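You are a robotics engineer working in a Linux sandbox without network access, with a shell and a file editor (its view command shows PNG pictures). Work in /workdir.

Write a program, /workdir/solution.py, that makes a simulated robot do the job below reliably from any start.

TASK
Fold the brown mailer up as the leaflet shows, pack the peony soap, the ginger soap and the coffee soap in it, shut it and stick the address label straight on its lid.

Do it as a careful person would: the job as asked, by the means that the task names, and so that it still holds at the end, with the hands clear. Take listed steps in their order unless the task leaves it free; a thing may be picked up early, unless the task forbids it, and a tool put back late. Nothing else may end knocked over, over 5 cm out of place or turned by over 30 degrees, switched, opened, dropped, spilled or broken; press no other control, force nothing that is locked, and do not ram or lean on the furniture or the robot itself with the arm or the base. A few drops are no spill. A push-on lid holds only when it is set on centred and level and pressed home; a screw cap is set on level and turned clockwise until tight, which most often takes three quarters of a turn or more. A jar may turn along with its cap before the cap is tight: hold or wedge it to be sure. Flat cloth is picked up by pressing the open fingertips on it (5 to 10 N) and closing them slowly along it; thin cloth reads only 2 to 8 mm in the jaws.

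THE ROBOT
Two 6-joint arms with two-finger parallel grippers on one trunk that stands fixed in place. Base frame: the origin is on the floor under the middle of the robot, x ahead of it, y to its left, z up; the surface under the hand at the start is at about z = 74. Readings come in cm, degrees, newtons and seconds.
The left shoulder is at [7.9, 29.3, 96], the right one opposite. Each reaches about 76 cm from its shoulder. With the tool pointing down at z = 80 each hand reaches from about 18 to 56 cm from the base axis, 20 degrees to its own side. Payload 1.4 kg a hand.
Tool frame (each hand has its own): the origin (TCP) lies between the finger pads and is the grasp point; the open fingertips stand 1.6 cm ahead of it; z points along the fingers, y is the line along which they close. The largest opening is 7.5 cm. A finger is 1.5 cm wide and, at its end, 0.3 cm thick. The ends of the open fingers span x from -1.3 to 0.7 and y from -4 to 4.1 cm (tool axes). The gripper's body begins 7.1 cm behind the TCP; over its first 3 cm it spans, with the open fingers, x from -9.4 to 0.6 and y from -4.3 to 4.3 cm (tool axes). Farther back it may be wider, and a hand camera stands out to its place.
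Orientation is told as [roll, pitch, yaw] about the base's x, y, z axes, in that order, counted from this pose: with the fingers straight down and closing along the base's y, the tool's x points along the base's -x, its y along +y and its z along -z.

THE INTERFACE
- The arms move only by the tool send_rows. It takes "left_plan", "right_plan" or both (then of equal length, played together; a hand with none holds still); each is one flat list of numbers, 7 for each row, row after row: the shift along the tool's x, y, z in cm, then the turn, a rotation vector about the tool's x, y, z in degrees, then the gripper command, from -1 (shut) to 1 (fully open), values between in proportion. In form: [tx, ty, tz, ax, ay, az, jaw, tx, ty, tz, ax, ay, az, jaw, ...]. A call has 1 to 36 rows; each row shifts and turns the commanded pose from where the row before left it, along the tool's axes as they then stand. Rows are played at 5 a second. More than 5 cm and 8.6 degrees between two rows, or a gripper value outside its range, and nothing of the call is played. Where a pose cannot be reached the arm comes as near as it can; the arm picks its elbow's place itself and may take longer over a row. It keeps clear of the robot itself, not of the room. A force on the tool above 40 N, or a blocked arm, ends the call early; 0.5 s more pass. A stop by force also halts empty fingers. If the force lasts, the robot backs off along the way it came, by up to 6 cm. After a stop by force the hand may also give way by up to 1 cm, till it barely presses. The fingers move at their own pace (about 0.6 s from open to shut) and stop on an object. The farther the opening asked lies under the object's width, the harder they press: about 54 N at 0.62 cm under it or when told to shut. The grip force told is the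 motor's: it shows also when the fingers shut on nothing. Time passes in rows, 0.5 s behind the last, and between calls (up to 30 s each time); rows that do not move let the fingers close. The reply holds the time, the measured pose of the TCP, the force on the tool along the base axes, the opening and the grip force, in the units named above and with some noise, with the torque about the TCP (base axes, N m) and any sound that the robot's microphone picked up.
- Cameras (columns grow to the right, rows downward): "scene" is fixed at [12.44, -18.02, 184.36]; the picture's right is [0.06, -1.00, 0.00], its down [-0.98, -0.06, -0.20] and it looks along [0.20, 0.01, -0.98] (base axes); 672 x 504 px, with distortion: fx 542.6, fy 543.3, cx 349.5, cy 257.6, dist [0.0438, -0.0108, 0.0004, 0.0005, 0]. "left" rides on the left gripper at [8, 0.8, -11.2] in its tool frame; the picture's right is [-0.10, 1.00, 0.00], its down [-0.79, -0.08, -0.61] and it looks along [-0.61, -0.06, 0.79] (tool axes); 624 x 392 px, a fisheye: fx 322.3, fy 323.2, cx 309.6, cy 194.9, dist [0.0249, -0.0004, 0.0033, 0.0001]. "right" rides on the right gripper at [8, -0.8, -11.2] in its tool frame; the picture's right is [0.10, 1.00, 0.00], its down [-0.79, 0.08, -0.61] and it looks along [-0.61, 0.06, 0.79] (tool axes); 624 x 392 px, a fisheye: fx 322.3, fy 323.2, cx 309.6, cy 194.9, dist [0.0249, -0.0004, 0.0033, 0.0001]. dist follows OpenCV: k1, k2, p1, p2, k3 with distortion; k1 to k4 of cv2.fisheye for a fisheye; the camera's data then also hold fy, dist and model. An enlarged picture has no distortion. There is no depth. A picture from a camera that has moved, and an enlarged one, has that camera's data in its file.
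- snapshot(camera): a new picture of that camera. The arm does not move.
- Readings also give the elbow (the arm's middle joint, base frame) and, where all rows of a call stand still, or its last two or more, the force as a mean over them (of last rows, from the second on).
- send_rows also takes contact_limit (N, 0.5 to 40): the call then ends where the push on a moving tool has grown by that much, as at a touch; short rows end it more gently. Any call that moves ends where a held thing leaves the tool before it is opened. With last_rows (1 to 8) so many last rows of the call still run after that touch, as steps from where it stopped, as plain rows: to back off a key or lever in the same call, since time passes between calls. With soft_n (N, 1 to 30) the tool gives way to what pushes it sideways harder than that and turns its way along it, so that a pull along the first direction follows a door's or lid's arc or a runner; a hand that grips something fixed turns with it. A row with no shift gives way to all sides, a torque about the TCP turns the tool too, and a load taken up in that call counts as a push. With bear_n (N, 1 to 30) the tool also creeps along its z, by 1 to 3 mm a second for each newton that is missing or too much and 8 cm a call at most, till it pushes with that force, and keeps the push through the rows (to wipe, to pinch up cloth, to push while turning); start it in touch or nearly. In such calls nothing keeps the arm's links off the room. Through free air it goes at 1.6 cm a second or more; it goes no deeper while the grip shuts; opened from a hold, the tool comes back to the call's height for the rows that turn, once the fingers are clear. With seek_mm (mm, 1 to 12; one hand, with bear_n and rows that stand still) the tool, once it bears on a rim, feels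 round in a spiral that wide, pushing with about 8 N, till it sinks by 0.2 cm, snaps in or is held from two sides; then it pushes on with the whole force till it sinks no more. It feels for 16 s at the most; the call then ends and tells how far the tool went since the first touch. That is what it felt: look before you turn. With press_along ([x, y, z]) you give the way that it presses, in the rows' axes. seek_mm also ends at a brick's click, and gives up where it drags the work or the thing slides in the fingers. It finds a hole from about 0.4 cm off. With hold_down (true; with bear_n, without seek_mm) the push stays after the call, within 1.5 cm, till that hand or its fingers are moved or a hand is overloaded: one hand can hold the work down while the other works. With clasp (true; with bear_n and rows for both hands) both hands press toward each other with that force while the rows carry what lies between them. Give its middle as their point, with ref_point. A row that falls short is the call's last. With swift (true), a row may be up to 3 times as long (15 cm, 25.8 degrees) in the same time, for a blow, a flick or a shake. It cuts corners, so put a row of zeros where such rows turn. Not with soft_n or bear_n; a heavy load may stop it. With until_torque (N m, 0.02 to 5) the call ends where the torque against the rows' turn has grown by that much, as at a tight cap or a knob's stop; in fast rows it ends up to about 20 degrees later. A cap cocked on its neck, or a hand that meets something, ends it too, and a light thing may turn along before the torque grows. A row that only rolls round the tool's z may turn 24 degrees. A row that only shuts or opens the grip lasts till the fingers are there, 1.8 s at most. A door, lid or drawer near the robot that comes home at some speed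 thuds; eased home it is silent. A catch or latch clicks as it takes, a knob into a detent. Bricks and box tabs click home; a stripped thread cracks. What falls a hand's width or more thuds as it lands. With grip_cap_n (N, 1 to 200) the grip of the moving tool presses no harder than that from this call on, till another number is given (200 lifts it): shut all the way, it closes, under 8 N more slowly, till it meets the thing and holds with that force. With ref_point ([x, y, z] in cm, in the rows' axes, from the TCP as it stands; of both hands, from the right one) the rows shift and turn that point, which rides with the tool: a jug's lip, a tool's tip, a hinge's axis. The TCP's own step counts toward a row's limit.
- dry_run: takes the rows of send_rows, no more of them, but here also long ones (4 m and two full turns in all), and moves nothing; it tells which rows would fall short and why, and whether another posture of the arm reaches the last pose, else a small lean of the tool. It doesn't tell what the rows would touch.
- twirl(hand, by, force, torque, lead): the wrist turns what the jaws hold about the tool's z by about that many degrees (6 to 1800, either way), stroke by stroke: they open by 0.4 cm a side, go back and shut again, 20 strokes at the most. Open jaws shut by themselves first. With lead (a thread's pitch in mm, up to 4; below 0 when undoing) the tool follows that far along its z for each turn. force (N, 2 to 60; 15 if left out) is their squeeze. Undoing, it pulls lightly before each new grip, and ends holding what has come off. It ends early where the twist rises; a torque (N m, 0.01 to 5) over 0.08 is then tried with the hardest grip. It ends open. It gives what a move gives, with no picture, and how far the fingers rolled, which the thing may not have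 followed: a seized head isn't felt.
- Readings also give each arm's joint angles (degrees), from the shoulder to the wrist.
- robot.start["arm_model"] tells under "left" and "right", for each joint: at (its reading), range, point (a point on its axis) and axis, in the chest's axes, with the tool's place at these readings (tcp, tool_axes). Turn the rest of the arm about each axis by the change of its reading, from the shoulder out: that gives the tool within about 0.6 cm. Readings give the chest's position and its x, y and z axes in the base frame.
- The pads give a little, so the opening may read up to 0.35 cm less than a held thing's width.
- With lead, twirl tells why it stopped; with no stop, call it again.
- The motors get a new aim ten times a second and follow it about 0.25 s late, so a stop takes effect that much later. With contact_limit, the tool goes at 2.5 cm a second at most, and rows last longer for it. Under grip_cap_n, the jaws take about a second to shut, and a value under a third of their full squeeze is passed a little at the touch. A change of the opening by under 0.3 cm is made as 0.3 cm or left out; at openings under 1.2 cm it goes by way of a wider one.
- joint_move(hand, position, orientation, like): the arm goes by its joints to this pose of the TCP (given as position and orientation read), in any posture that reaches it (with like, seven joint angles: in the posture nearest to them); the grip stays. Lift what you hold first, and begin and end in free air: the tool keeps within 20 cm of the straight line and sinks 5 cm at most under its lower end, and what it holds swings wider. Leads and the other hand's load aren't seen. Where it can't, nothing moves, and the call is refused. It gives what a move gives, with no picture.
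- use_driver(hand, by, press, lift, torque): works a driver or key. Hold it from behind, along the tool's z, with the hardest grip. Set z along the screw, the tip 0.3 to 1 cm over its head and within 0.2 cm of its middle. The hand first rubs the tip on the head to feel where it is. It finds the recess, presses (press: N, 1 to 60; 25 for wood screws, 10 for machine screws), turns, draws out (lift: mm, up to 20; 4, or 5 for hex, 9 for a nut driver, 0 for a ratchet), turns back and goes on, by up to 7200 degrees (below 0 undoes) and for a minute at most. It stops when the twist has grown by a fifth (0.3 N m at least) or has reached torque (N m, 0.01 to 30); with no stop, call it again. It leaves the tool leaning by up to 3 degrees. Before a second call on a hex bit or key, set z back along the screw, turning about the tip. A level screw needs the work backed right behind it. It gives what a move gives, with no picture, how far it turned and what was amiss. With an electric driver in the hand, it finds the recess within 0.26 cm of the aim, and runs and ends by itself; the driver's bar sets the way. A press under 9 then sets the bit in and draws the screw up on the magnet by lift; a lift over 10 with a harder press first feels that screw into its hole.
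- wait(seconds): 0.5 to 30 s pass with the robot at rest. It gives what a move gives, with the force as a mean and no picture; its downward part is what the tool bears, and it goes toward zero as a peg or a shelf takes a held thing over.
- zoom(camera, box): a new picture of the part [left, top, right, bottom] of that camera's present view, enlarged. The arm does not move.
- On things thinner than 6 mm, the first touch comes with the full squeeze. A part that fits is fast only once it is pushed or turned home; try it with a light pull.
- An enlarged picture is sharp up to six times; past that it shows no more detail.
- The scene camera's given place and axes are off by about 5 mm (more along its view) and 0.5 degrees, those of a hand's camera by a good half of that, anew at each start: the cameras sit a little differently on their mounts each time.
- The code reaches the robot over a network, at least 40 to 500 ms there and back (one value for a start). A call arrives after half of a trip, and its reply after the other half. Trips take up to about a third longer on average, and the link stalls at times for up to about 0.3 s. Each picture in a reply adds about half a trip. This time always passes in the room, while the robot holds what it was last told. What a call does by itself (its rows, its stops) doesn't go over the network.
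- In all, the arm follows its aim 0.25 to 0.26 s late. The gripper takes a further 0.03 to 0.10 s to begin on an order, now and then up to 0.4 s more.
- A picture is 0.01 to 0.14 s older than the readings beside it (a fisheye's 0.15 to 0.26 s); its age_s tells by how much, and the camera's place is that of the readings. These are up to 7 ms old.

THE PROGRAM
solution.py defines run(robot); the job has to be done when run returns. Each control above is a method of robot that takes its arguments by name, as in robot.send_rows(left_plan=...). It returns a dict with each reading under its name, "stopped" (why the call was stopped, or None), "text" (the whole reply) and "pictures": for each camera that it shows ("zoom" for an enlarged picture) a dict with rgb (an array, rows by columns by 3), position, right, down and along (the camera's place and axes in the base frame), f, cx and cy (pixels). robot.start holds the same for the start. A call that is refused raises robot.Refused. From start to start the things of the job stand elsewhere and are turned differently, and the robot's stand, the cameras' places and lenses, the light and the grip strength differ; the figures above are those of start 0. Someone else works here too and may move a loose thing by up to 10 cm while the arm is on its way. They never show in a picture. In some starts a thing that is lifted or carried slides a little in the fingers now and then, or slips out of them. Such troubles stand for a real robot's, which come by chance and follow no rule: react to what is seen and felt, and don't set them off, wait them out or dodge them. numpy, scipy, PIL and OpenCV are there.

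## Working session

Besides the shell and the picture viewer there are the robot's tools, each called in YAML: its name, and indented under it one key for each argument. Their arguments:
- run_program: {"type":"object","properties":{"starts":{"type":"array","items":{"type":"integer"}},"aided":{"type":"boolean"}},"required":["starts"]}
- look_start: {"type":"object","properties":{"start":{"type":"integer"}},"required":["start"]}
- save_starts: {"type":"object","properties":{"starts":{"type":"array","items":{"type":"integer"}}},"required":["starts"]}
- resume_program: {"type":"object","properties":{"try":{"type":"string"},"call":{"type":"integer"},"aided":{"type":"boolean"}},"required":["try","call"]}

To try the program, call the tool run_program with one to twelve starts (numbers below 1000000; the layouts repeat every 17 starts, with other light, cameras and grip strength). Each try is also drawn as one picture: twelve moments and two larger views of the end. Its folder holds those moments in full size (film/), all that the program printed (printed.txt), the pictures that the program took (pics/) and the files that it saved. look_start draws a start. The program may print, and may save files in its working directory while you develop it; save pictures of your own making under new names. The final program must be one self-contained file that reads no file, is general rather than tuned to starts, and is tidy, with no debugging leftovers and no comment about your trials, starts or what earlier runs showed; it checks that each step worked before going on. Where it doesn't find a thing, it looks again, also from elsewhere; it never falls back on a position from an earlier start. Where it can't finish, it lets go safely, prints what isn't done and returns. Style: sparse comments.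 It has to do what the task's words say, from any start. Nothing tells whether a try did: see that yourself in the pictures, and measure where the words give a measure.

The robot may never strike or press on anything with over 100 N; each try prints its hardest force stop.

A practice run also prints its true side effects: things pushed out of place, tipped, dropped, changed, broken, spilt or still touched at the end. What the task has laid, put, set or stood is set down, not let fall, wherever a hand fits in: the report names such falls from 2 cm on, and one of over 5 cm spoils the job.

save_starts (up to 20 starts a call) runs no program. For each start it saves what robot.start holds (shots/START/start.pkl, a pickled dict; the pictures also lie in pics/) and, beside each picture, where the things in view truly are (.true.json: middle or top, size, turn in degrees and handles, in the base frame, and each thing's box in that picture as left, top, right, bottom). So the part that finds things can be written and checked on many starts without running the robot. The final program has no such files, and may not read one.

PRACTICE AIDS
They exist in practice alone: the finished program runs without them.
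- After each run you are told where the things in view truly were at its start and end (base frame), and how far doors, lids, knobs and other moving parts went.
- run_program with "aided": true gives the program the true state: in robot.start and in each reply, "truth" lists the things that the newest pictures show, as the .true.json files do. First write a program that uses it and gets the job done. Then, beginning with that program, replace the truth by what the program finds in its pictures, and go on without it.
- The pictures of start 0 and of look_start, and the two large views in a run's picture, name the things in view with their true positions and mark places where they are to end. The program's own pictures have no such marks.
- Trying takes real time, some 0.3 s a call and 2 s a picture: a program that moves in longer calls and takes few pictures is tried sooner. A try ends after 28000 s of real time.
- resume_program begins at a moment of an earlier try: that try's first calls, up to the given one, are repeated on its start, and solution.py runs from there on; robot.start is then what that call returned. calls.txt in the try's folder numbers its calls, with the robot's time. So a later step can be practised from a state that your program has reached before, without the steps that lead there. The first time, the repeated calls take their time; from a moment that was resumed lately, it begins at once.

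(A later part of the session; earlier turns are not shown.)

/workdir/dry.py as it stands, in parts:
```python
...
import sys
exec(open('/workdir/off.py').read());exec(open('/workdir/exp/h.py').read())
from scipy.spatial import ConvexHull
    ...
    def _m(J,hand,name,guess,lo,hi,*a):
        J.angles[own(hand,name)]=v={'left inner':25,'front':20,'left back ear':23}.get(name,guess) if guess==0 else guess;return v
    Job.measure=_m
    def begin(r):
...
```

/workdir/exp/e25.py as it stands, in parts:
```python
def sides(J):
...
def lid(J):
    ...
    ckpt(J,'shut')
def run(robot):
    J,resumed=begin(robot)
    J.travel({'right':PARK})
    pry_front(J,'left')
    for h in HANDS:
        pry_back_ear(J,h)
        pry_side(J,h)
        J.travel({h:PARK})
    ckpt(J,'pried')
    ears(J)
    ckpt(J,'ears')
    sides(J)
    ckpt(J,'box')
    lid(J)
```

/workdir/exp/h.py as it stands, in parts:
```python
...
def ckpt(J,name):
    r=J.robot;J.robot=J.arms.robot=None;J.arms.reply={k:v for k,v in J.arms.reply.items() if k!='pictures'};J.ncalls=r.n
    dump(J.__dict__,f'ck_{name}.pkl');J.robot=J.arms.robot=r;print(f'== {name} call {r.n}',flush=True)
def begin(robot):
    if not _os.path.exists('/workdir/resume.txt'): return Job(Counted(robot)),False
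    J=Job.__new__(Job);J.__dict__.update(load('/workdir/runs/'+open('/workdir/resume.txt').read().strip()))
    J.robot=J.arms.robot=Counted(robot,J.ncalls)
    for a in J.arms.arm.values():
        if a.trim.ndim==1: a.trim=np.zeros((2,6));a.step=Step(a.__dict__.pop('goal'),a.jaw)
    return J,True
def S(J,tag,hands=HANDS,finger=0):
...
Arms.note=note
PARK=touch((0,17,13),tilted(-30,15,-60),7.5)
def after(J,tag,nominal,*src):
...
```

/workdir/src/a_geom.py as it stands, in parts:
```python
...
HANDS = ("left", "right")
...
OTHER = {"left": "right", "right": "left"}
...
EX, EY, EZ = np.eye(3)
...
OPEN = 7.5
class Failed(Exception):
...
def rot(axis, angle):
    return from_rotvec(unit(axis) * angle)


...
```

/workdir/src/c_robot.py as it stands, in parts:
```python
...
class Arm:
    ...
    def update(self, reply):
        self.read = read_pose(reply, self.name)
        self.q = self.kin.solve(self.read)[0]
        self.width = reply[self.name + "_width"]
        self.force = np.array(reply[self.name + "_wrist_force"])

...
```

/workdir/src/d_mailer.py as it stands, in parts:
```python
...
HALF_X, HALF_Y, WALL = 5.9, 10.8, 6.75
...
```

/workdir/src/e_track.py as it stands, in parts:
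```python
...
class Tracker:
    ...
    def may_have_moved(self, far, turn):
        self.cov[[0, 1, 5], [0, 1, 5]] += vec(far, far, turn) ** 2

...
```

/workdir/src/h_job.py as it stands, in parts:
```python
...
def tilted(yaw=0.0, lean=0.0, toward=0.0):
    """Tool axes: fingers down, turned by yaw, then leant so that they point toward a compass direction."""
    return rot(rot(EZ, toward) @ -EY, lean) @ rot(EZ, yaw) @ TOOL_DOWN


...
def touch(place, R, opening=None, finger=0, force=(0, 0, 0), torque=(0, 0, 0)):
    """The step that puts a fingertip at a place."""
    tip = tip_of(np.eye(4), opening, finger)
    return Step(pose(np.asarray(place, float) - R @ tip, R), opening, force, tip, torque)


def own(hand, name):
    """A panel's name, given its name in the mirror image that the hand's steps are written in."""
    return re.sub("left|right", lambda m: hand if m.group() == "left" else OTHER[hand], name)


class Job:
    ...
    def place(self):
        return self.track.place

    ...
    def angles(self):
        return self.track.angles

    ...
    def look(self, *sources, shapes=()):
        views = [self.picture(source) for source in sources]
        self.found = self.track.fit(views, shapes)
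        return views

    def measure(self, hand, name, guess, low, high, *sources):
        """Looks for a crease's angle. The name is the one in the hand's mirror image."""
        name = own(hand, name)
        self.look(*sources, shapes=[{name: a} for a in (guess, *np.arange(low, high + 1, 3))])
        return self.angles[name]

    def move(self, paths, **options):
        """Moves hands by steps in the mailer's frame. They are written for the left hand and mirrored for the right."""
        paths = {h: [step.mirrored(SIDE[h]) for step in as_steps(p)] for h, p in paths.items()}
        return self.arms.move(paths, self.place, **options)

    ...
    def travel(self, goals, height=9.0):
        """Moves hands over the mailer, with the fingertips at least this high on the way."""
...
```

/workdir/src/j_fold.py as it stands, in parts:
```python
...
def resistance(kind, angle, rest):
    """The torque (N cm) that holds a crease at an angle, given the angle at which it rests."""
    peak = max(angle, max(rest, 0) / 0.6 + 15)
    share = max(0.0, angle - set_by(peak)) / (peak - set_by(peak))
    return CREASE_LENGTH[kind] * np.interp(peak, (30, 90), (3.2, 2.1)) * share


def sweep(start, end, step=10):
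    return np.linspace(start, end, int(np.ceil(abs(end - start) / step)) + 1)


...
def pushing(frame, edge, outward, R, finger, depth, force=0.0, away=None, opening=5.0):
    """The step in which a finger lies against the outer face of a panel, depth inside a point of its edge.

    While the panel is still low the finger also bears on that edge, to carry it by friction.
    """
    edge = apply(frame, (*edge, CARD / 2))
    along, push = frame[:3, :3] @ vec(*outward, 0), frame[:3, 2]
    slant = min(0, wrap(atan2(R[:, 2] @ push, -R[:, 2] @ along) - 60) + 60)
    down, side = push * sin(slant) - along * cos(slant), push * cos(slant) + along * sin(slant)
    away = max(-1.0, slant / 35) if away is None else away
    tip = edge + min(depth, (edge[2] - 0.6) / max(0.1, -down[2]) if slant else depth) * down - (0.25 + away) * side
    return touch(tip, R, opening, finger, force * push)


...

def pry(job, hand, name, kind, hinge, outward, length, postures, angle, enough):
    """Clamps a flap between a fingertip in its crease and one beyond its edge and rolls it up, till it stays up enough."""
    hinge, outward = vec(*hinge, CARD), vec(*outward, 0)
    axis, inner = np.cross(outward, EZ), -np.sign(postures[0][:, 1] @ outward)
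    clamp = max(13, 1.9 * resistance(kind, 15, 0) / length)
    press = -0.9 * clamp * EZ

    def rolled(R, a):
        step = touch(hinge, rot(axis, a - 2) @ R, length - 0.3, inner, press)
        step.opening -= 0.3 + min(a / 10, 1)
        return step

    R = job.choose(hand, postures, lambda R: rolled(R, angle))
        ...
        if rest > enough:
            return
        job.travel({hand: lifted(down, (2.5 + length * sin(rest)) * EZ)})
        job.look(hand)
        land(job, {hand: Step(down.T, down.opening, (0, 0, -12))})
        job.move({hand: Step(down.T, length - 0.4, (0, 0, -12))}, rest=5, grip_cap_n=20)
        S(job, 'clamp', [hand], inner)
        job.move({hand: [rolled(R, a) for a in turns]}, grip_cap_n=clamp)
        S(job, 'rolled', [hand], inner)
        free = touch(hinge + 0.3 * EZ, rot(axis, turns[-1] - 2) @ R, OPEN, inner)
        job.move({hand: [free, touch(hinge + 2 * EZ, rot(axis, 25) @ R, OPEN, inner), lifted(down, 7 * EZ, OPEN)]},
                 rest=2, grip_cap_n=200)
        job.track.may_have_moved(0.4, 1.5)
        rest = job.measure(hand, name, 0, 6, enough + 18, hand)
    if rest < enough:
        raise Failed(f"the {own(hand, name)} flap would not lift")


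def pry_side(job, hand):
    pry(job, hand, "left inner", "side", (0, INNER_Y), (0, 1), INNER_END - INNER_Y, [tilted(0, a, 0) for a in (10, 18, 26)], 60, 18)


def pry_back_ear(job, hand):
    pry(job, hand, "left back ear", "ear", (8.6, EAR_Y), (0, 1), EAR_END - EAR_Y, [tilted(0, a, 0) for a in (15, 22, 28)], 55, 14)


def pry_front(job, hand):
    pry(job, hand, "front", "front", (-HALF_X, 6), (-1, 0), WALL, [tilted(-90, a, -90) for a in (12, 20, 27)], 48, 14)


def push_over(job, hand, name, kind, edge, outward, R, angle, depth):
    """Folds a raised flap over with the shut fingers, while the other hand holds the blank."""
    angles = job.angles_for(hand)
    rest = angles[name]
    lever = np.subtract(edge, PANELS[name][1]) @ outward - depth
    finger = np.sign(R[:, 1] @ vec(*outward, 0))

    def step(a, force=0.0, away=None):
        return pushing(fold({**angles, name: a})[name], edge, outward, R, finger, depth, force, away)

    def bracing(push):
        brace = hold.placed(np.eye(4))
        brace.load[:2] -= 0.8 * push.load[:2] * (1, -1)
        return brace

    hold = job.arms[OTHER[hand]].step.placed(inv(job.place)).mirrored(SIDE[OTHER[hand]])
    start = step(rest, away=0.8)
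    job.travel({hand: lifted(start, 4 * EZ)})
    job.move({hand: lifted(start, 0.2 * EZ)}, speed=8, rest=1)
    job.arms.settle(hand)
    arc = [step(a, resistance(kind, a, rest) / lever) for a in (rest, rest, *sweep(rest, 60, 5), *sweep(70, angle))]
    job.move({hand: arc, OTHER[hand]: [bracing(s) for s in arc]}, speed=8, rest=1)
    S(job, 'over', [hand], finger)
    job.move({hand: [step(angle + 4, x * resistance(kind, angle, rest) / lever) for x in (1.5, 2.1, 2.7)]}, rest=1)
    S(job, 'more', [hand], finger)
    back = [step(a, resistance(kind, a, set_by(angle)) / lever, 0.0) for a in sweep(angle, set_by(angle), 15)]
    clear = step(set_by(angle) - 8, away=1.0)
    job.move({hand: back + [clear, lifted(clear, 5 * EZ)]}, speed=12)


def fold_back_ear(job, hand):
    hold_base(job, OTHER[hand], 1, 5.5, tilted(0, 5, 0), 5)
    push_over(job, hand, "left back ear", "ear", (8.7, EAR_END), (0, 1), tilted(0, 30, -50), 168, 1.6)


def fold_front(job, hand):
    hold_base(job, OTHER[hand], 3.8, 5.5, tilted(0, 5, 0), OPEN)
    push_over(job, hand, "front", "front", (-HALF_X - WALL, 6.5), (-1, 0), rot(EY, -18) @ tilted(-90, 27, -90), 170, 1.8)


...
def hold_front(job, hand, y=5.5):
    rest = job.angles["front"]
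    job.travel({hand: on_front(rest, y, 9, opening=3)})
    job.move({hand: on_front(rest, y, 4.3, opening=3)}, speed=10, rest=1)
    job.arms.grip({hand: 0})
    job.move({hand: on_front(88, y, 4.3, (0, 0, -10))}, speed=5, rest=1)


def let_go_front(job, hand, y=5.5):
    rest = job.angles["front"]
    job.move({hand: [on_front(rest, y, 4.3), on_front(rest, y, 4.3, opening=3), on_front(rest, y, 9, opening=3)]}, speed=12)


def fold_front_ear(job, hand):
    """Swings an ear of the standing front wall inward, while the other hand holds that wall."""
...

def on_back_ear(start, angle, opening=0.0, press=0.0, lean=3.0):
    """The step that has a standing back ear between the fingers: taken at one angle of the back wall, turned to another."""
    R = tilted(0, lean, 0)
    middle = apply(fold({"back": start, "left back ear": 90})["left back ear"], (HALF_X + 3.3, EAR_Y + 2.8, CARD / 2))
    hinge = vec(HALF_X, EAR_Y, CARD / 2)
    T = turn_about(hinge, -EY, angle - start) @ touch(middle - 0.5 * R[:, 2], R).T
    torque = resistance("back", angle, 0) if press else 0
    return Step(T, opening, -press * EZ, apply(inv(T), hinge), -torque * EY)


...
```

```bash
cd /workdir; python3 - <<'E'
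s=open('src/j_fold.py').read()
s=s.replace('''def pry(job, hand, name, kind, hinge, outward, length, postures, angle, enough):''','''def pry(job, hand, name, kind, hinge, outward, length, postures, angle, enough, twice=False):''')
s=s.replace('''    def rolled(R, a):
        step = touch(hinge, rot(axis, a - 2) @ R, length - 0.3, inner, press)
        step.opening -= 0.3 + min(a / 10, 1)
        return step
''','''    def rolled(R, a, opening=None):
        step = touch(hinge, rot(axis, a - 2) @ R, opening or length - 0.3, inner, press)
        step.opening -= 0 if opening else 0.3 + min(a / 10, 1)
        return step
''')
s=s.replace('''        S(job, 'rolled', [hand], inner)
''','''        S(job, 'rolled', [hand], inner)
        if twice and rest < 8:
            again = [rolled(R, a, OPEN) for a in (turns[-1], turns[-1], 3)] + [rolled(R, a) for a in (3, 3, 3, *turns[4:])]
            job.move({hand: again})
            S(job, 'again', [hand], inner)
''')
s=s.replace("rest = job.measure(hand, name, 0, 6, enough + 18, hand)","rest = job.measure(hand, name, np.arange(0, 46, 3), hand)")
s=s.replace("for a in (12, 20, 27)], 48, 14)","for a in (12, 20, 27)], 48, 17, True)")
s=s.replace('''    return touch(tip, R, opening, finger, force * push)
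''','''    return touch(tip, R, opening, finger, force * push - along * (force > 0) * np.interp(slant, (-35, -10), (2.5 + 0.5 * force, 0)))
''')
s=s.replace('''    arc = [step(a, resistance(kind, a, rest) / lever) for a in (rest, rest, *sweep(rest, 60, 5), *sweep(70, angle))]''',
'''    angles_on_way = (rest, rest, *sweep(rest, max(rest, 60), 5), *sweep(max(rest, 60) + 10, angle))
    arc = [step(a, 0.1 + resistance(kind, a, rest) / lever) for a in angles_on_way]''')
s=s.replace('''    push_over(job, hand, "front", "front", (-HALF_X - WALL, 6.5), (-1, 0), rot(EY, -18) @ tilted(-90, 27, -90), 170, 1.8)''',
'''    lean = np.interp(job.place[0, 3], (38, 43), (20, 30))
    push_over(job, hand, "front", "front", (-HALF_X - WALL, 6.5), (-1, 0), rot(EY, -lean) @ tilted(-90, 27, -90), 170, 1.8)''')
a=s.index("def on_back_ear(")
s=s[:a]+'''PARK = touch((0, 17, 13), tilted(-30, 15, -60), OPEN)


def stand_back(job, *hands):
    job.travel(dict.fromkeys(hands, PARK))
    job.track.may_have_moved(0.5, 2)


def stand_front(job):
    """Bends the front wall right over, so that it springs back to upright."""
    def shape(a):
        return {"front": a, **{h + " front ear": np.interp(a, (65, 90), (0, -45)) for h in HANDS}}

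    for _ in range(4):
        if job.angles["front"] < 60:
            pry_front(job, "left")
        job.travel({"left": touch((-12, 8, 9), tilted(-90, 25, -90), 0)})
        fold_front(job, "left")
        stand_back(job, *HANDS)
        job.look(*HANDS, shapes=[shape(a) for a in np.arange(0, 100, 4)])
        S(job, 'front', [])
        if job.angles["front"] > 86:
            return
    if job.angles["front"] < 80:
        raise Failed("the front wall would not stand up")


def turn_in_front_ear(job, hand):
    for _ in range(3):
        hold_front(job, OTHER[hand])
        fold_front_ear(job, hand)
        let_go_front(job, OTHER[hand])
        stand_back(job, *HANDS)
        if job.measure(hand, "left front ear", np.arange(-52, 100, 6), hand) > 85:
            return
    raise Failed(f"the {hand} front ear would not stay in")


def turn_in_back_ear(job, hand):
    for _ in range(3):
        pry_back_ear(job, hand)
        fold_back_ear(job, hand)
        stand_back(job, *HANDS)
        if job.measure(hand, "left back ear", np.arange(0, 100, 4), hand) > 85:
            return
    raise Failed(f"the {hand} back ear would not stay in")


'''+s[a:]
open('src/j_fold.py','w').write(s)
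s=open('src/h_job.py').read()
s=s.replace('''    def measure(self, hand, name, guess, low, high, *sources):''','''    def measure(self, hand, name, angles, *sources):''').replace("shapes=[{name: a} for a in (guess, *np.arange(low, high + 1, 3))])","shapes=[{name: a} for a in angles])")
open('src/h_job.py','w').write(s)
s=open('dry.py').read()
a=s.index("    def _m(");b=s.index("    Job.measure=_m")
s=s[:a]+'''    def _m(J,hand,name,angles,*a):
        J.angles[own(hand,name)]=v={'left inner':25,'front':28,'left back ear':23}[name] if max(angles)<50 else 91;return v
    def _l(J,*a,shapes=(),**k):
        if len(shapes)>1 and 'front' in shapes[0]: J.angles.update(shapes[22])
        return []
    Job.look=_l
'''+s[b:]
open('dry.py','w').write(s)
s=open('exp/h.py').read()
s=s[:s.index('PARK=touch')]
open('exp/h.py','w').write(s)
s=open('exp/e25.py').read()
s=s[:s.index('def run(')]+'''def run(robot):
    J,resumed=begin(robot)
    J.travel({'right':PARK})
    pry_front(J,'left')
    for h in HANDS:
        pry_back_ear(J,h)
        pry_side(J,h)
        J.travel({h:PARK})
    ckpt(J,'pried')
    stand_front(J)
    for h in HANDS: turn_in_front_ear(J,h);S(J,'fear',[])
    for h in HANDS: turn_in_back_ear(J,h);S(J,'bear',[])
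    ckpt(J,'ears')
    sides(J)
    ckpt(J,'box')
    lid(J)
'''
open('exp/e25.py','w').write(s)
E
sed -n '/    def fit(self/,/def align/p' src/e_track.py | head -24
python3 dry.py exp/e25.py 026_start10/ck_placed.pkl > /tmp/d.txt 2>&1; grep -n '!!\|Error' /tmp/d.txt; sed -n 44,62p /tmp/d.txt; tail -3 /tmp/d.txt
```

```text
    def fit(self, views, shapes=()):
        """Brings the estimate in line with the pictures, in that one of several shapes which they bear out best.

        Returns for each panel how many of its edge points were found and how many were expected.
        """
        for hand in {view.source for view in views} & set(HANDS):
            self.age(hand)
        G = [np.eye(self.OWN, len(self.cov))]
        poses = []
        for view in views:
            T, slopes = self.camera_pose(view)
            G.append(np.zeros((6, len(self.cov))))
            G[-1][:, self.BLOCK[view.source]] = slopes
            poses.append(T)
            view.camera.T = T
            view.mask_robot(self.arms, norm(T[:3, 3] - self.place[:3, 3]) + 12)
        G = np.vstack(G)
        if shapes:
            self.expect(shapes[0], 3)
            doubtful = np.any([CARRIES[:, CREASES.index(name)] for name in shapes[0]], axis=0)
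            y = self.align(views, poses, G @ self.cov @ G.T + 1e-4 * np.eye(len(G)), doubtful)[0]
            place = nudged(self.place, y[self.PLACE])
            angles = {name: self.angles[name] + x for name, x in zip(CREASES, y[self.ANGLES])}
            self.scores = [sum(support(view, place, {**angles, **shape}) for view in views) for shape in shapes]
    r n12 m15  
    r n8 m42  
    l n12 m37  
    r n9 m31  
    r n3 m43  
    r n6 m45 B/tipB:-0.2 
    l n7 m33  
    l n4 m31 F/rootB:0.8 
    l n23 m33 F/tipB:-0.3 F/rootB:0.7 | r n23 m46  hands 3.8
over
    l n4 m52  hands 3.7
more
    l n11 m41  
    l n15 m37  | r n15 m31  
front
    r n12 m42  
    r n4 m54  
    r n1 m54 F/tipA:-0.1 F/tipB:-0.1 F/rootA:0.3 F/rootB:0.3 
    r n2 m54 F/tipA:-0.1 F/tipB:-0.1 F/rootA:0.3 F/rootB:0.3 
pressed
    l n5 m42  
shut
```

```bash
cd /workdir && ls && cat build.sh && wc -l src/*.py && cat exp/e25.py && cat exp/h.py
```

```text
__pycache__
ana1.py
ana10.py
ana11.py
ana12.py
ana13.py
ana2.py
ana3.py
ana4.py
ana5.py
ana6.py
ana7.py
ana8.py
ana9.py
build.sh
dev.py
dry.py
exp
j_fold_inchworm.bak
lag.pkl
lg.py
maps.py
mont.py
off.py
pics
pnp.pkl
rect0.py
relook.py
resume.txt
runs
shots
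solution.py
src
start0
t1.py
t2.py
t3.py
tab.py
tq.py
#!/bin/bash
# build.sh exp/file.py [resume checkpoint] : sources + dev helpers + experiment -> solution.py
cd /workdir; cat src/[a-y]_*.py dev.py exp/h.py $1 > solution.py; python3 -m py_compile solution.py
if [ -n "$2" ]; then echo $2 > resume.txt; else rm -f resume.txt; fi
  113 src/a_geom.py
   55 src/b_camera.py
  317 src/c_robot.py
  130 src/d_mailer.py
  265 src/e_track.py
   93 src/h_job.py
  320 src/j_fold.py
  116 src/l_shut.py
 1409 total
def sides(J):
    raise_back(J)
    J.travel({'left':touch((-1,19,11),tilted(-30,27,-40),0)})
    J.track.may_have_moved(.4,1.5);J.look('left');S(J,'alone',['right'])
    if 'DRY' not in globals() and true_angles(tru(J)).get('back',85)<70: raise Failed('back')
    roll_side(J,'left')
    let_go(J,['right'],by=vec(-4,0,7))
    J.travel({'right':touch((-3,19,11),tilted(-30,27,-40),0)})
    carry_box(J,'left',J.place@pose((0,10,0)))
    J.look('right');S(J,'carried')
    roll_side(J,'right')
    let_go(J,['right']);J.move({'right':touch((-3,17,12),tilted(-30,27,-40),7.5)})
    carry_box(J,'left',J.place@pose((0,-6,0)))
    let_go(J,['left'])
    J.travel({h:touch((-3,17,12),tilted(-30,27,-40),7.5) for h in HANDS})
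    J.track.may_have_moved(.6,2);J.look(*HANDS);S(J,'box',[])
def lid(J):
    fold_wings(J)
    J.move({h:touch((-2,20,17),tilted(-70,50,-60),7.5) for h in HANDS},rest=3)
    J.track.may_have_moved(1,3);J.look(*HANDS);S(J,'wings',[])
    ckpt(J,'wings')
    start_tuck(J,'left')
    J.track.may_have_moved(1,3);J.look('right');S(J,'tuck',[]);cheat(J)
    shut_lid(J,'left')
    J.arms.wait(2);J.track.may_have_moved(1,3);J.look(*HANDS);S(J,'shut',[])
    ckpt(J,'shut')
def run(robot):
    J,resumed=begin(robot)
    J.travel({'right':PARK})
    pry_front(J,'left')
    for h in HANDS:
        pry_back_ear(J,h)
        pry_side(J,h)
        J.travel({h:PARK})
    ckpt(J,'pried')
    stand_front(J)
    for h in HANDS: turn_in_front_ear(J,h);S(J,'fear',[])
    for h in HANDS: turn_in_back_ear(J,h);S(J,'bear',[])
    ckpt(J,'ears')
    sides(J)
    ckpt(J,'box')
    lid(J)

class Counted:
    def __init__(s,r,n=0): s.r=r;s.n=n;s.start=r.start;s.Refused=r.Refused;s.truth=r.start.get('truth');s.known={}
    def __getattr__(s,k):
        def f(**kw):
            s.n+=1;rep=getattr(s.r,k)(**kw)
            if 'truth' in rep: s.truth=rep['truth']
            return rep
        return f
def tru(J): return {'truth':J.robot.truth}
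def ckpt(J,name):
    r=J.robot;J.robot=J.arms.robot=None;J.arms.reply={k:v for k,v in J.arms.reply.items() if k!='pictures'};J.ncalls=r.n
    dump(J.__dict__,f'ck_{name}.pkl');J.robot=J.arms.robot=r;print(f'== {name} call {r.n}',flush=True)
def begin(robot):
    if not _os.path.exists('/workdir/resume.txt'): return Job(Counted(robot)),False
    J=Job.__new__(Job);J.__dict__.update(load('/workdir/runs/'+open('/workdir/resume.txt').read().strip()))
    J.robot=J.arms.robot=Counted(robot,J.ncalls)
    for a in J.arms.arm.values():
        if a.trim.ndim==1: a.trim=np.zeros((2,6));a.step=Step(a.__dict__.pop('goal'),a.jaw)
    return J,True
def S(J,tag,hands=HANDS,finger=0):
    out=[tag]
    for h in hands:
        A=J.arms[h];s=SIDE[h];T=J.at(h);G=Step(inv(J.place)@A.goal).mirrored(s).T
        tip=vec(.3,finger*(A.width/2+.12),1.6);tg=vec(.3,finger*(A.step.opening/2+.12),1.6)
        out.append(f"{h[0]}{apply(T,tip).round(1)} e{(apply(T,tg)-apply(G,tg)).round(1)}{twist_between(G,T)[3:].round()} x{(J.place[:3,:3].T@A.exerted(tip*(1,s,1))*(1,s,1)).round()} w{A.width:.1f}"+(f" g{J.arms.reply[h+'_gripper_force']:.0f}" if J.arms.reply.get(h+'_gripper_force',0)>2 else ''))
    t=truth_of(tru(J)).get('brown mailer')
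    if t:
        D=inv(J.place)@on_table(*t['centre'][:2],t['yaw']+90)
        out.append(f"M{D[:2,3].round(1)} {heading(D):.0f}"+(f" tilt{t['tilt']} z{t['centre'][2]}" if t['tilt'] or t['centre'][2]>74.25 else ''))
    print(re.sub(r'\s+',' ',' '.join(out)),fmt_angles({k:v for k,v in true_angles(tru(J)).items() if abs(v-SHOWN.get(k,0))>1.5}),notes_of(J.arms.reply),flush=True)
    SHOWN.update({k:v for k,v in true_angles(tru(J)).items() if abs(v-SHOWN.get(k,0))>1.5})
SHOWN={}
_look=Job.look
def logged_look(J,*sources,tag='',shapes=()):
    raw={};pic=View.__init__
    def grab(s,source,picture,arms): raw[source]=picture;pic(s,source,picture,arms)
    View.__init__=grab;views=[J.picture(s) for s in sources];View.__init__=pic
    r=J.arms.robot;J.arms.robot=None;J.arms.reply={k:v for k,v in J.arms.reply.items() if k!='pictures'}
    dump(dict(track=J.track,raw=raw,truth=r.truth,tag=tag,shapes=shapes),f'look_{r.n:03d}.pkl');J.arms.robot=r
    J.found=J.track.fit(views,shapes);ta=true_angles(tru(J))
    print(f'  look{r.n} {tag}',np.sum(list(J.found.values()),0),J.place[:2,3],'%.1f'%heading(J.place),' '.join(f'{short(k)}{J.angles[k]:.0f}/{v:.0f}' for k,v in ta.items() if abs(v-J.angles[k])>2.5),flush=True)
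    return views
Job.look=logged_look
def cheat(J,sigma=1.5):
    J.track.expect(true_angles(tru(J)),sigma)
def calibrate(J):
    J.track.place=true_box(J.robot.start)
    J.arms.move({h:shifted(J.arms[h].goal,EZ*2) for h in HANDS})
    V=[]
    for yaw,lean,x,y,z in ((-80,15,0,17,12),(-20,10,-1,14,11),(-110,30,2,13,10)):
        J.move({h:touch((x,y,z),tilted(yaw,lean,-60)) for h in HANDS},rest=3,spin=40)
        V+=J.look(*HANDS)
    for h in HANDS: J.track.fit_mount(h,[v for v in V if v.source==h])
    J.look(*HANDS)

_corr=Arm.correct
VERB=[0]
def corr(s):
    if VERB[0]: print('   settle',s.name[0],'%.2f'%s.miss(),s.kin.solve(s.reading_for(s.goal,0.))[0]-(s.q-s.PLAY*s.push()),s.way)
    _corr(s)
Arm.correct=corr
LOG=[]
_note=Arms.note
def note(s,reply):
    _note(s,reply)
    LOG.append({h:dict(aim=s[h].aim,read=s[h].read,goal=s[h].goal,way=s[h].way,f=reply[h+'_wrist_force'],t=reply[h+'_torque'],q=reply[h+'_joint angles'],w=s[h].width) for h in HANDS})
    LOG[-1]['text']=notes_of(reply)
    if reply.get('stopped') or 'as far as' in reply['text']: print('  !!',s.robot.n,notes_of(reply),flush=True)
    pickle.dump(LOG,open('log.pkl','wb'))
Arms.note=note
```

```bash
cd /workdir && cat src/a_geom.py src/b_camera.py src/c_robot.py
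```

```text
import re

import cv2
import numpy as np
from scipy import ndimage, optimize
from scipy.spatial.transform import Rotation

HANDS = ("left", "right")
SIDE = {"left": 1.0, "right": -1.0}
OTHER = {"left": "right", "right": "left"}
TOOL_DOWN = np.diag([-1.0, 1.0, -1.0])
EX, EY, EZ = np.eye(3)
TABLE = 74.0
OPEN = 7.5


class Failed(Exception):
    pass


def vec(*a):
    return np.array(a, float)


def norm(v):
    return np.linalg.norm(v, axis=-1)


def unit(v):
    v = np.asarray(v, float)
    return v / np.maximum(norm(v), 1e-12)[..., None]


def dot(a, b):
    return np.sum(a * b, axis=-1)


def sin(a):
    return np.sin(np.radians(a))


def cos(a):
    return np.cos(np.radians(a))


def atan2(y, x):
    return np.degrees(np.arctan2(y, x))


def wrap(a, period=360.0):
    return (a + period / 2) % period - period / 2


def from_rotvec(v):
    return cv2.Rodrigues(np.radians(np.asarray(v, float)))[0]


def rot(axis, angle):
    return from_rotvec(unit(axis) * angle)


def rotvec(R):
    return Rotation.from_matrix(R).as_rotvec(degrees=True)


def pose(p=(0, 0, 0), R=None):
    T = np.eye(4)
    T[:3, 3] = p
    if R is not None:
        T[:3, :3] = R
    return T


def inv(T):
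    return pose(-T[:3, :3].T @ T[:3, 3], T[:3, :3].T)


def apply(T, P):
    return np.asarray(P, float) @ T[:3, :3].T + T[:3, 3]


def turn_about(point, axis, angle):
    R = rot(axis, angle)
    return pose(point - R @ np.asarray(point, float), R)


def shifted(T, d):
    return pose(T[:3, 3] + d, T[:3, :3])


def nudged(T, twist):
    """T shifted and turned about its own origin, along the base axes."""
    return pose(T[:3, 3] + twist[:3], from_rotvec(twist[3:]) @ T[:3, :3])


def twist_between(A, B):
    return np.r_[B[:3, 3] - A[:3, 3], rotvec(B[:3, :3] @ A[:3, :3].T)]


def blend(A, B, s):
    return nudged(A, s * twist_between(A, B))


def gap(A, B):
    return norm(twist_between(A, B).reshape(2, 3))


def heading(T):
    return atan2(T[1, 0], T[0, 0])


def on_table(x, y, turn):
    return pose((x, y, TABLE), rot(EZ, turn))


class Camera:
    """A picture with its lens model; T is the camera's pose (right, down, along)."""

    def __init__(self, picture):
        self.rgb = picture["rgb"]
        u, _, v = np.linalg.svd(np.array([picture["right"], picture["down"], picture["along"]]).T)
        self.T = pose(picture["position"], u @ v)
        self.f = vec(picture["f"], picture.get("fy", picture["f"]))
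        self.c = vec(picture["cx"], picture["cy"])
        self.fisheye = picture.get("model") == "fisheye"
        self.dist = np.array(picture.get("dist", np.zeros(5)), float)
        self.size = vec(self.rgb.shape[1], self.rgb.shape[0])

    def pixels(self, P):
        """Pixels of points given in the camera's own frame."""
        k = self.dist
        if self.fisheye:
            r = np.maximum(np.hypot(P[..., 0], P[..., 1]), 1e-9)
            t = np.arctan2(r, P[..., 2])
            t2 = t * t
            xy = P[..., :2] * (t * (1 + t2 * (k[0] + t2 * (k[1] + t2 * (k[2] + t2 * k[3])))) / r)[..., None]
        else:
            xy = np.clip(P[..., :2] / np.maximum(P[..., 2:], 1e-3), -1.3, 1.3)
            x, y = xy[..., 0], xy[..., 1]
            r2 = x * x + y * y
            g = 1 + r2 * (k[0] + r2 * (k[1] + r2 * k[4]))
            xy = np.stack([x * g + 2 * k[2] * x * y + k[3] * (r2 + 2 * x * x),
                           y * g + k[2] * (r2 + 2 * y * y) + 2 * k[3] * x * y], -1)
        return xy * self.f + self.c

    def project(self, P):
        return self.pixels(apply(inv(self.T), P))

    def inside(self, uv, border=2):
        return np.all((uv >= border) & (uv <= self.size - 1 - border), -1)

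    def rays(self, uv):
        """Unit rays through pixels, in the camera's own frame."""
        K = np.array([[self.f[0], 0, self.c[0]], [0, self.f[1], self.c[1]], [0, 0, 1]])
        undistort = cv2.fisheye.undistortPoints if self.fisheye else cv2.undistortPoints
        xy = undistort(np.asarray(uv, float).reshape(-1, 1, 2), K, self.dist)[:, 0]
        d = np.column_stack([xy, np.ones(len(xy))])
        return d / np.linalg.norm(d, axis=1, keepdims=True)

    def on_plane(self, uv, z):
        d = self.rays(uv) @ self.T[:3, :3].T
        return self.T[:3, 3] + d * ((z - self.T[2, 3]) / d[:, 2:])

    def sample(self, P, image=None):
        """The picture resampled at a grid of points, and where that grid is in view."""
        uv = self.project(P).astype(np.float32)
        image = self.rgb if image is None else image
        return cv2.remap(image, uv[..., 0], uv[..., 1], cv2.INTER_LINEAR), self.inside(uv)


class Kinematics:
    """Closed-form inverse kinematics of one arm, from the robot's own arm model."""

    def __init__(self, model, chest):
        keep = [0, 1, 3, 4, 5, 6]
        self.q0 = np.array(model["at"])[keep]
        self.range = np.array(model["range"])[keep]
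        self.point = np.array(model["point"])[keep] + chest
        self.axis = unit(np.array(model["axis"])[keep])
        u, _, v = np.linalg.svd(np.array(model["tool_axes"]).T)
        self.tool0 = pose(np.array(model["tcp"]) + chest, u @ v)
        p, a = self.point, self.axis
        wrist = p[4] + a[4] * ((p[5] - p[4]) @ a[4])
        self.wrist_in_tool = apply(inv(self.tool0), wrist)
        self.radial0 = np.cross(a[1], EZ)
        flat = [vec((x - p[0]) @ self.radial0, x[2]) for x in (p[1], p[2], p[3], wrist)]
        self.shoulder = flat[0]
        links = np.diff(flat, axis=0)
        self.length = norm(links)
        self.slope0 = atan2(links[:, 1], links[:, 0])

    def frames(self, q):
        T, out = np.eye(4), []
        for p, a, d in zip(self.point, self.axis, q - self.q0):
            T = T @ turn_about(p, a, d)
            out.append(T)
        return np.array(out)

    def tool(self, q):
        return self.frames(q)[-1] @ self.tool0

    def joints(self, q):
        """A point on each joint's axis, the axes, and the tool's pose."""
        F = self.frames(q)
        R = F[:, :3, :3]
        return dot(R, self.point[:, None]) + F[:, :3, 3], dot(R, self.axis[:, None]), F[-1] @ self.tool0

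    def solve(self, T):
        w = apply(T, self.wrist_in_tool) - self.point[0] * (1, 1, 0)
        radial = unit(w * (1, 1, 0))
        slope3 = atan2(T[2, 2], T[:3, 2] @ radial)
        d = vec(w @ radial, w[2]) - self.length[2] * vec(cos(slope3), sin(slope3)) - self.shoulder
        a, b, c = self.length[0], self.length[1], norm(d)
        slack = a + b - c
        c = min(c, a + b - 1e-6)
        line = atan2(d[1], d[0])
        slope1 = line + np.degrees(np.arccos(np.clip((a * a + c * c - b * b) / (2 * a * c), -1, 1)))
        slope2 = line - np.degrees(np.arccos(np.clip((b * b + c * c - a * a) / (2 * b * c), -1, 1)))
        sink = wrap(self.slope0 - (slope1, slope2, slope3))
        swing = atan2(self.radial0[0] * radial[1] - self.radial0[1] * radial[0], self.radial0 @ radial)
        q = self.q0 + (swing * self.axis[0][2], sink[0], sink[1] - sink[0], wrap(sink[2] - sink[1]), 0, 0)
        for j, k in ((4, 2), (5, 0)):
            F = self.frames(q)[-1]
            n, have, want = F[:3, :3] @ self.axis[j], (F @ self.tool0)[:3, k], T[:3, k]
            q[j] += atan2(np.linalg.det([n, have, want]), have @ want - (have @ n) * (want @ n))
        q[5] = wrap(q[5])
        return q, slack

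    def margin(self, T):
        """Degrees to the nearest joint limit; below zero the pose is out of reach."""
        q, slack = self.solve(T)
        return min(np.min(q - self.range[:, 0]), np.min(self.range[:, 1] - q), 10 * (slack - 0.5))


def read_pose(reply, hand):
    R = Rotation.from_euler("xyz", reply[hand + "_orientation"], degrees=True).as_matrix()
    return pose(reply[hand + "_position"], R @ TOOL_DOWN)


def screw(axis, point, origin):
    """Twist about origin of a one-degree turn about each given line."""
    axis = np.atleast_2d(axis)
    return np.hstack([np.radians(np.cross(axis, origin - point)), axis]).T


def slide(direction):
    direction = np.atleast_2d(direction)
    return np.hstack([direction, 0 * direction]).T


class Step:
    """A pose of the hand, its opening, and the force and torque (N cm) that it is to exert at a point of it."""

    def __init__(self, T, opening=None, force=(0, 0, 0), point=(0.3, 0, 1.6), torque=(0, 0, 0)):
        self.T, self.opening = T, opening
        self.load = np.r_[force, np.cross(T[:3, :3] @ point, force) + torque].astype(float)

    def placed(self, frame, opening=None):
        step = Step(frame @ self.T, opening if self.opening is None else self.opening)
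        step.load = (self.load.reshape(2, 3) @ frame[:3, :3].T).ravel()
        return step

    def mirrored(self, side):
        M = np.diag([1.0, side, 1.0, 1.0])
        step = Step(M @ self.T @ M, self.opening)
        step.load = self.load * (1, side, 1, side, 1, side)
        return step

    def toward(self, other, s):
        step = Step(blend(self.T, other.T, s), self.opening + s * (other.opening - self.opening))
        step.load = self.load + s * (other.load - self.load)
        return step


def as_steps(path):
    return [g if isinstance(g, Step) else Step(g) for g in (path if isinstance(path, list) else [path])]


class Arm:
    """One arm: where it truly is, given its readings, and what to command to get it somewhere."""

    LAG = vec(0.32, 1.1, 0.87, 0.75, 0.6, 0.63)
    BIAS = vec(0, -0.13, -0.2, -0.1, 0, 0)
    STIFFNESS = vec(140, 140, 140, 17.5, 17.5, 17.5)
    PLAY = vec(0.22, 0.08, 0.06, 0.0, 0.08, 0.1)
    # Joint offsets, sag, link lengths, base shift, tool shift, passing error, camera mount.
    SPREAD = np.r_[1.3, 2.0, 2.5, 2.5, 2.0, 3.0, [0.7] * 3, [0.2] * 3, [0.5] * 3, [0.1] * 3,
                   [0.07] * 3, [0.15] * 3, [0.17] * 3, [0.2] * 3]
    PASSING, MOUNT = slice(18, 24), slice(24, 30)

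    def __init__(self, name, start):
        self.name = name
        self.kin = Kinematics(start["arm_model"][name], np.array(start["chest position"]))
        self.error = np.zeros(len(self.SPREAD))
        self.aim = self.read = read_pose(start, name)
        self.eye = inv(self.read) @ Camera(start["pictures"][name]).T
        self.q = self.want = self.kin.solve(self.read)[0]
        self.way = np.zeros(6)
        self.trim = np.zeros((2, 6))
        self.step = Step(self.read, OPEN)
        self.width = OPEN
        self.force = np.zeros(3)

    def model(self, q, way, with_slopes=False):
        e = self.error
        points, axes, T = self.kin.joints(q)
        load = np.cross(apply(T, (-3, 0, -10)) - points[1:4], -EZ) @ axes[1] / 30
        points, axes, T = self.kin.joints(q + e[:6] + np.r_[0, e[6:9] * load, 0, 0] - self.PLAY * way)
        shifts = slide(np.vstack([unit(np.diff(points[1:5], axis=0)), np.eye(3), T[:3, :3].T]))
        true = nudged(T, shifts @ e[9:18] + e[self.PASSING])
        if not with_slopes:
            return true
        turns = screw(axes, points, T[:3, 3])
        return true, np.hstack([turns, turns[:, 1:4] * load, shifts, np.eye(6)])

    def camera_pose(self, q):
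        """The hand camera's true pose, and how its twist depends on the arm's errors."""
        T, slopes = self.model(q, self.push(), True)
        C = T @ nudged(self.eye, self.error[self.MOUNT])
        carry = np.hstack([slide(np.eye(3)), screw(np.eye(3), T[:3, 3], C[:3, 3])])
        return C, np.hstack([carry @ slopes, np.kron(np.eye(2), T[:3, :3])])

    def push(self):
        return np.tanh((self.kin.solve(self.aim)[0] - self.q) / 0.3)

    @property
    def goal(self):
        return self.step.T

    @property
    def at(self):
        return self.model(self.q, self.push())

    def update(self, reply):
        self.read = read_pose(reply, self.name)
        self.q = self.kin.solve(self.read)[0]
        self.width = reply[self.name + "_width"]
        self.force = np.array(reply[self.name + "_wrist_force"])

    def reading_for(self, T, way):
        guess = T
        for _ in range(3):
            q = self.kin.solve(guess)[0]
            guess = guess @ inv(self.model(q, way)) @ T
        return guess

    def margin(self, T):
        return self.kin.margin(self.reading_for(T, 0.0))

    def rows(self, steps):
        """Commanded poses for steps; each joint is led by what its friction and its load hold it back."""
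        out, want, way = [], self.want, self.way
        for step in steps:
            q = self.kin.solve(self.reading_for(step.T, 0.0))[0]
            loaded = q + step.load @ self.jacobian(q) / self.STIFFNESS
            way = np.clip(way + (loaded - want) / 0.15, -1, 1)
            self.trim = self.trim * np.exp(-np.abs(loaded - want) / 6)
            want = loaded
            led = np.clip(loaded + self.lead(q, way), *(self.kin.range + (0.3, -0.3)).T)
            out.append((self.kin.tool(led), step, want, way))
        return out

    def jacobian(self, q):
        points, axes, T = self.kin.joints(q)
        return np.hstack([np.cross(axes, T[:3, 3] - points), axes]).T

    def exerted(self, point=(0.3, 0, 1.6)):
        """The force at a point of the hand that best explains how far the joints are held back."""
        J = self.jacobian(self.q)
        J = J[:3] + np.cross(J[3:].T, self.read[:3, :3] @ point).T
        behind = self.kin.solve(self.aim)[0] - self.q - self.BIAS - 0.7 * self.LAG * self.way
        return np.linalg.lstsq((J / self.STIFFNESS / self.LAG).T, behind / self.LAG, rcond=None)[0]

    def lead(self, q, way):
        points, axes, T = self.kin.joints(q)
        lever = np.abs(np.cross(apply(T, (-3, 0, -10)) - points, EZ) @ axes[1])
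        lag = self.LAG + self.PLAY + (0, 0.033 * (lever[1] - 35), 0, 0.02 * lever[3], 0, 0)
        return way * (lag + np.where(way > 0, *self.trim)) + self.BIAS

    def miss(self):
        tips = [apply(T, [(0, 4, 1.6), (0, -4, 1.6)]) for T in (self.goal, self.at)]
        return norm(tips[0] - tips[1]).max()

    def correct(self):
        """Adds to each joint's lead what it fell short by in free air, or turns a joint round that went well past."""
        short = self.kin.solve(self.reading_for(self.goal, 0.0))[0] - (self.q - self.PLAY * self.push())
        self.way = self.way.copy()
        for j, size in enumerate((0.2, 0.2, 0.25, 0.4, 0.4, 0.8)):
            if abs(self.way[j]) > 0.99 and self.way[j] * short[j] > 0:
                self.trim[int(short[j] < 0), j] += 0.8 * abs(short[j])
            elif abs(short[j]) > size:
                self.way[j] = np.sign(short[j])
                self.trim[int(short[j] < 0), j] = -0.15
        self.trim = np.clip(self.trim, -0.8, 0.8)

    def let_be(self):
        self.aim, self.want, self.way = self.read, self.q, np.zeros(6)
        self.step = Step(self.at, self.step.opening)


class Arms:
    """Turns paths of true hand poses into rows and keeps track of what was commanded."""

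    def __init__(self, robot):
        self.robot = robot
        self.reply = robot.start
        self.arm = {h: Arm(h, robot.start) for h in HANDS}
        self.sounds = ""

    def __getitem__(self, hand):
        return self.arm[hand]

    def note(self, reply):
        self.reply = reply
        self.sounds += " ".join(line for line in reply["text"].splitlines() if line.startswith("heard"))
        for arm in self.arm.values():
            arm.update(reply)

    def play(self, steps, **options):
        """Plays steps for one or both hands. Returns False where the call ended early."""
        rows = {h: self[h].rows(s) for h, s in steps.items()}
        fine, last = [], {h: self[h].aim for h in rows}
        for row in zip(*rows.values()):
            far = np.max([gap(last[h], r[0]) for h, r in zip(rows, row)], axis=0)
            n = int(max(1, np.ceil(far[0] / 4.9), np.ceil(far[1] / 8.5)))
            fine += [{h: (blend(last[h], r[0], (i + 1) / n), *r[1:]) for h, r in zip(rows, row)} for i in range(n)]
            last = {h: r[0] for h, r in zip(rows, row)}
        for first in range(0, len(fine), 36):
            part, plans = fine[first:first + 36], {}
            for h in rows:
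                aims = [self[h].aim] + [row[h][0] for row in part]
                plans[h + "_plan"] = []
                for before, after, row in zip(aims, aims[1:], part):
                    change = inv(before) @ after
                    jaw = np.clip(2 * row[h][1].opening / OPEN - 1, -1, 1)
                    plans[h + "_plan"] += [round(float(x), 4) for x in (*change[:3, 3], *rotvec(change[:3, :3]), jaw)]
            reply = self.robot.send_rows(**plans, **options)
            ended = re.search(r"(?:as far as the arm can:|stopped in) row (\d+)", reply["text"])
            for h, row in part[min(int(ended.group(1)), len(part)) - 1 if ended else -1].items():
                self[h].aim, self[h].step, self[h].want, self[h].way = row
            self.note(reply)
            if "now the measured one" in reply["text"]:
                idle = {h: self[h].step for h in HANDS if h not in rows}
                for arm in self.arm.values():
                    arm.let_be()
                if "left the tool" in reply["text"]:
                    left = fine[first + min(int(ended.group(1)), len(part)) - 1:]
                    return self.play({h: [idle[h] if h in idle else row[h][1] for row in left] for h in HANDS}, **options)
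                if idle:
                    self.play({h: [step] * 2 for h, step in idle.items()})
            if ended or reply["stopped"]:
                return False
        return True

    def move(self, paths, frame=np.eye(4), speed=20.0, spin=40.0, rest=0, **options):
        """Moves hands in step through lists of steps or plain poses, given in a frame."""
        paths = {h: as_steps(p) for h, p in paths.items()}
        last = {h: self[h].step for h in paths}
        steps = {h: [] for h in paths}
        for k in range(max(map(len, paths.values()))):
            goals = {h: p[min(k, len(p) - 1)].placed(frame, last[h].opening) for h, p in paths.items()}
            far = np.max([gap(last[h].T, goals[h].T) for h in paths], axis=0)
            n = int(max(1, np.ceil(5 * far[0] / speed - 0.05), np.ceil(5 * far[1] / spin - 0.05)))
            for h in paths:
                steps[h] += [last[h].toward(goals[h], (i + 1) / n) for i in range(n)]
            last = goals
        return self.play({h: s + s[-1:] * rest for h, s in steps.items()}, **options)

    def settle(self, *hands, within=0.3):
        for _ in range(2):
            off = [h for h in hands if self[h].miss() > within]
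            if not off:
                break
            for h in off:
                self[h].correct()
            self.play({h: [self[h].step] * 2 for h in off})

    def grip(self, openings, **options):
        steps = {h: self[h].step.placed(np.eye(4)) for h in openings}
        for h, opening in openings.items():
            steps[h].opening = opening
        self.play({h: [step] for h, step in steps.items()}, **options)

    def wait(self, seconds):
        self.note(self.robot.wait(seconds=seconds))
```

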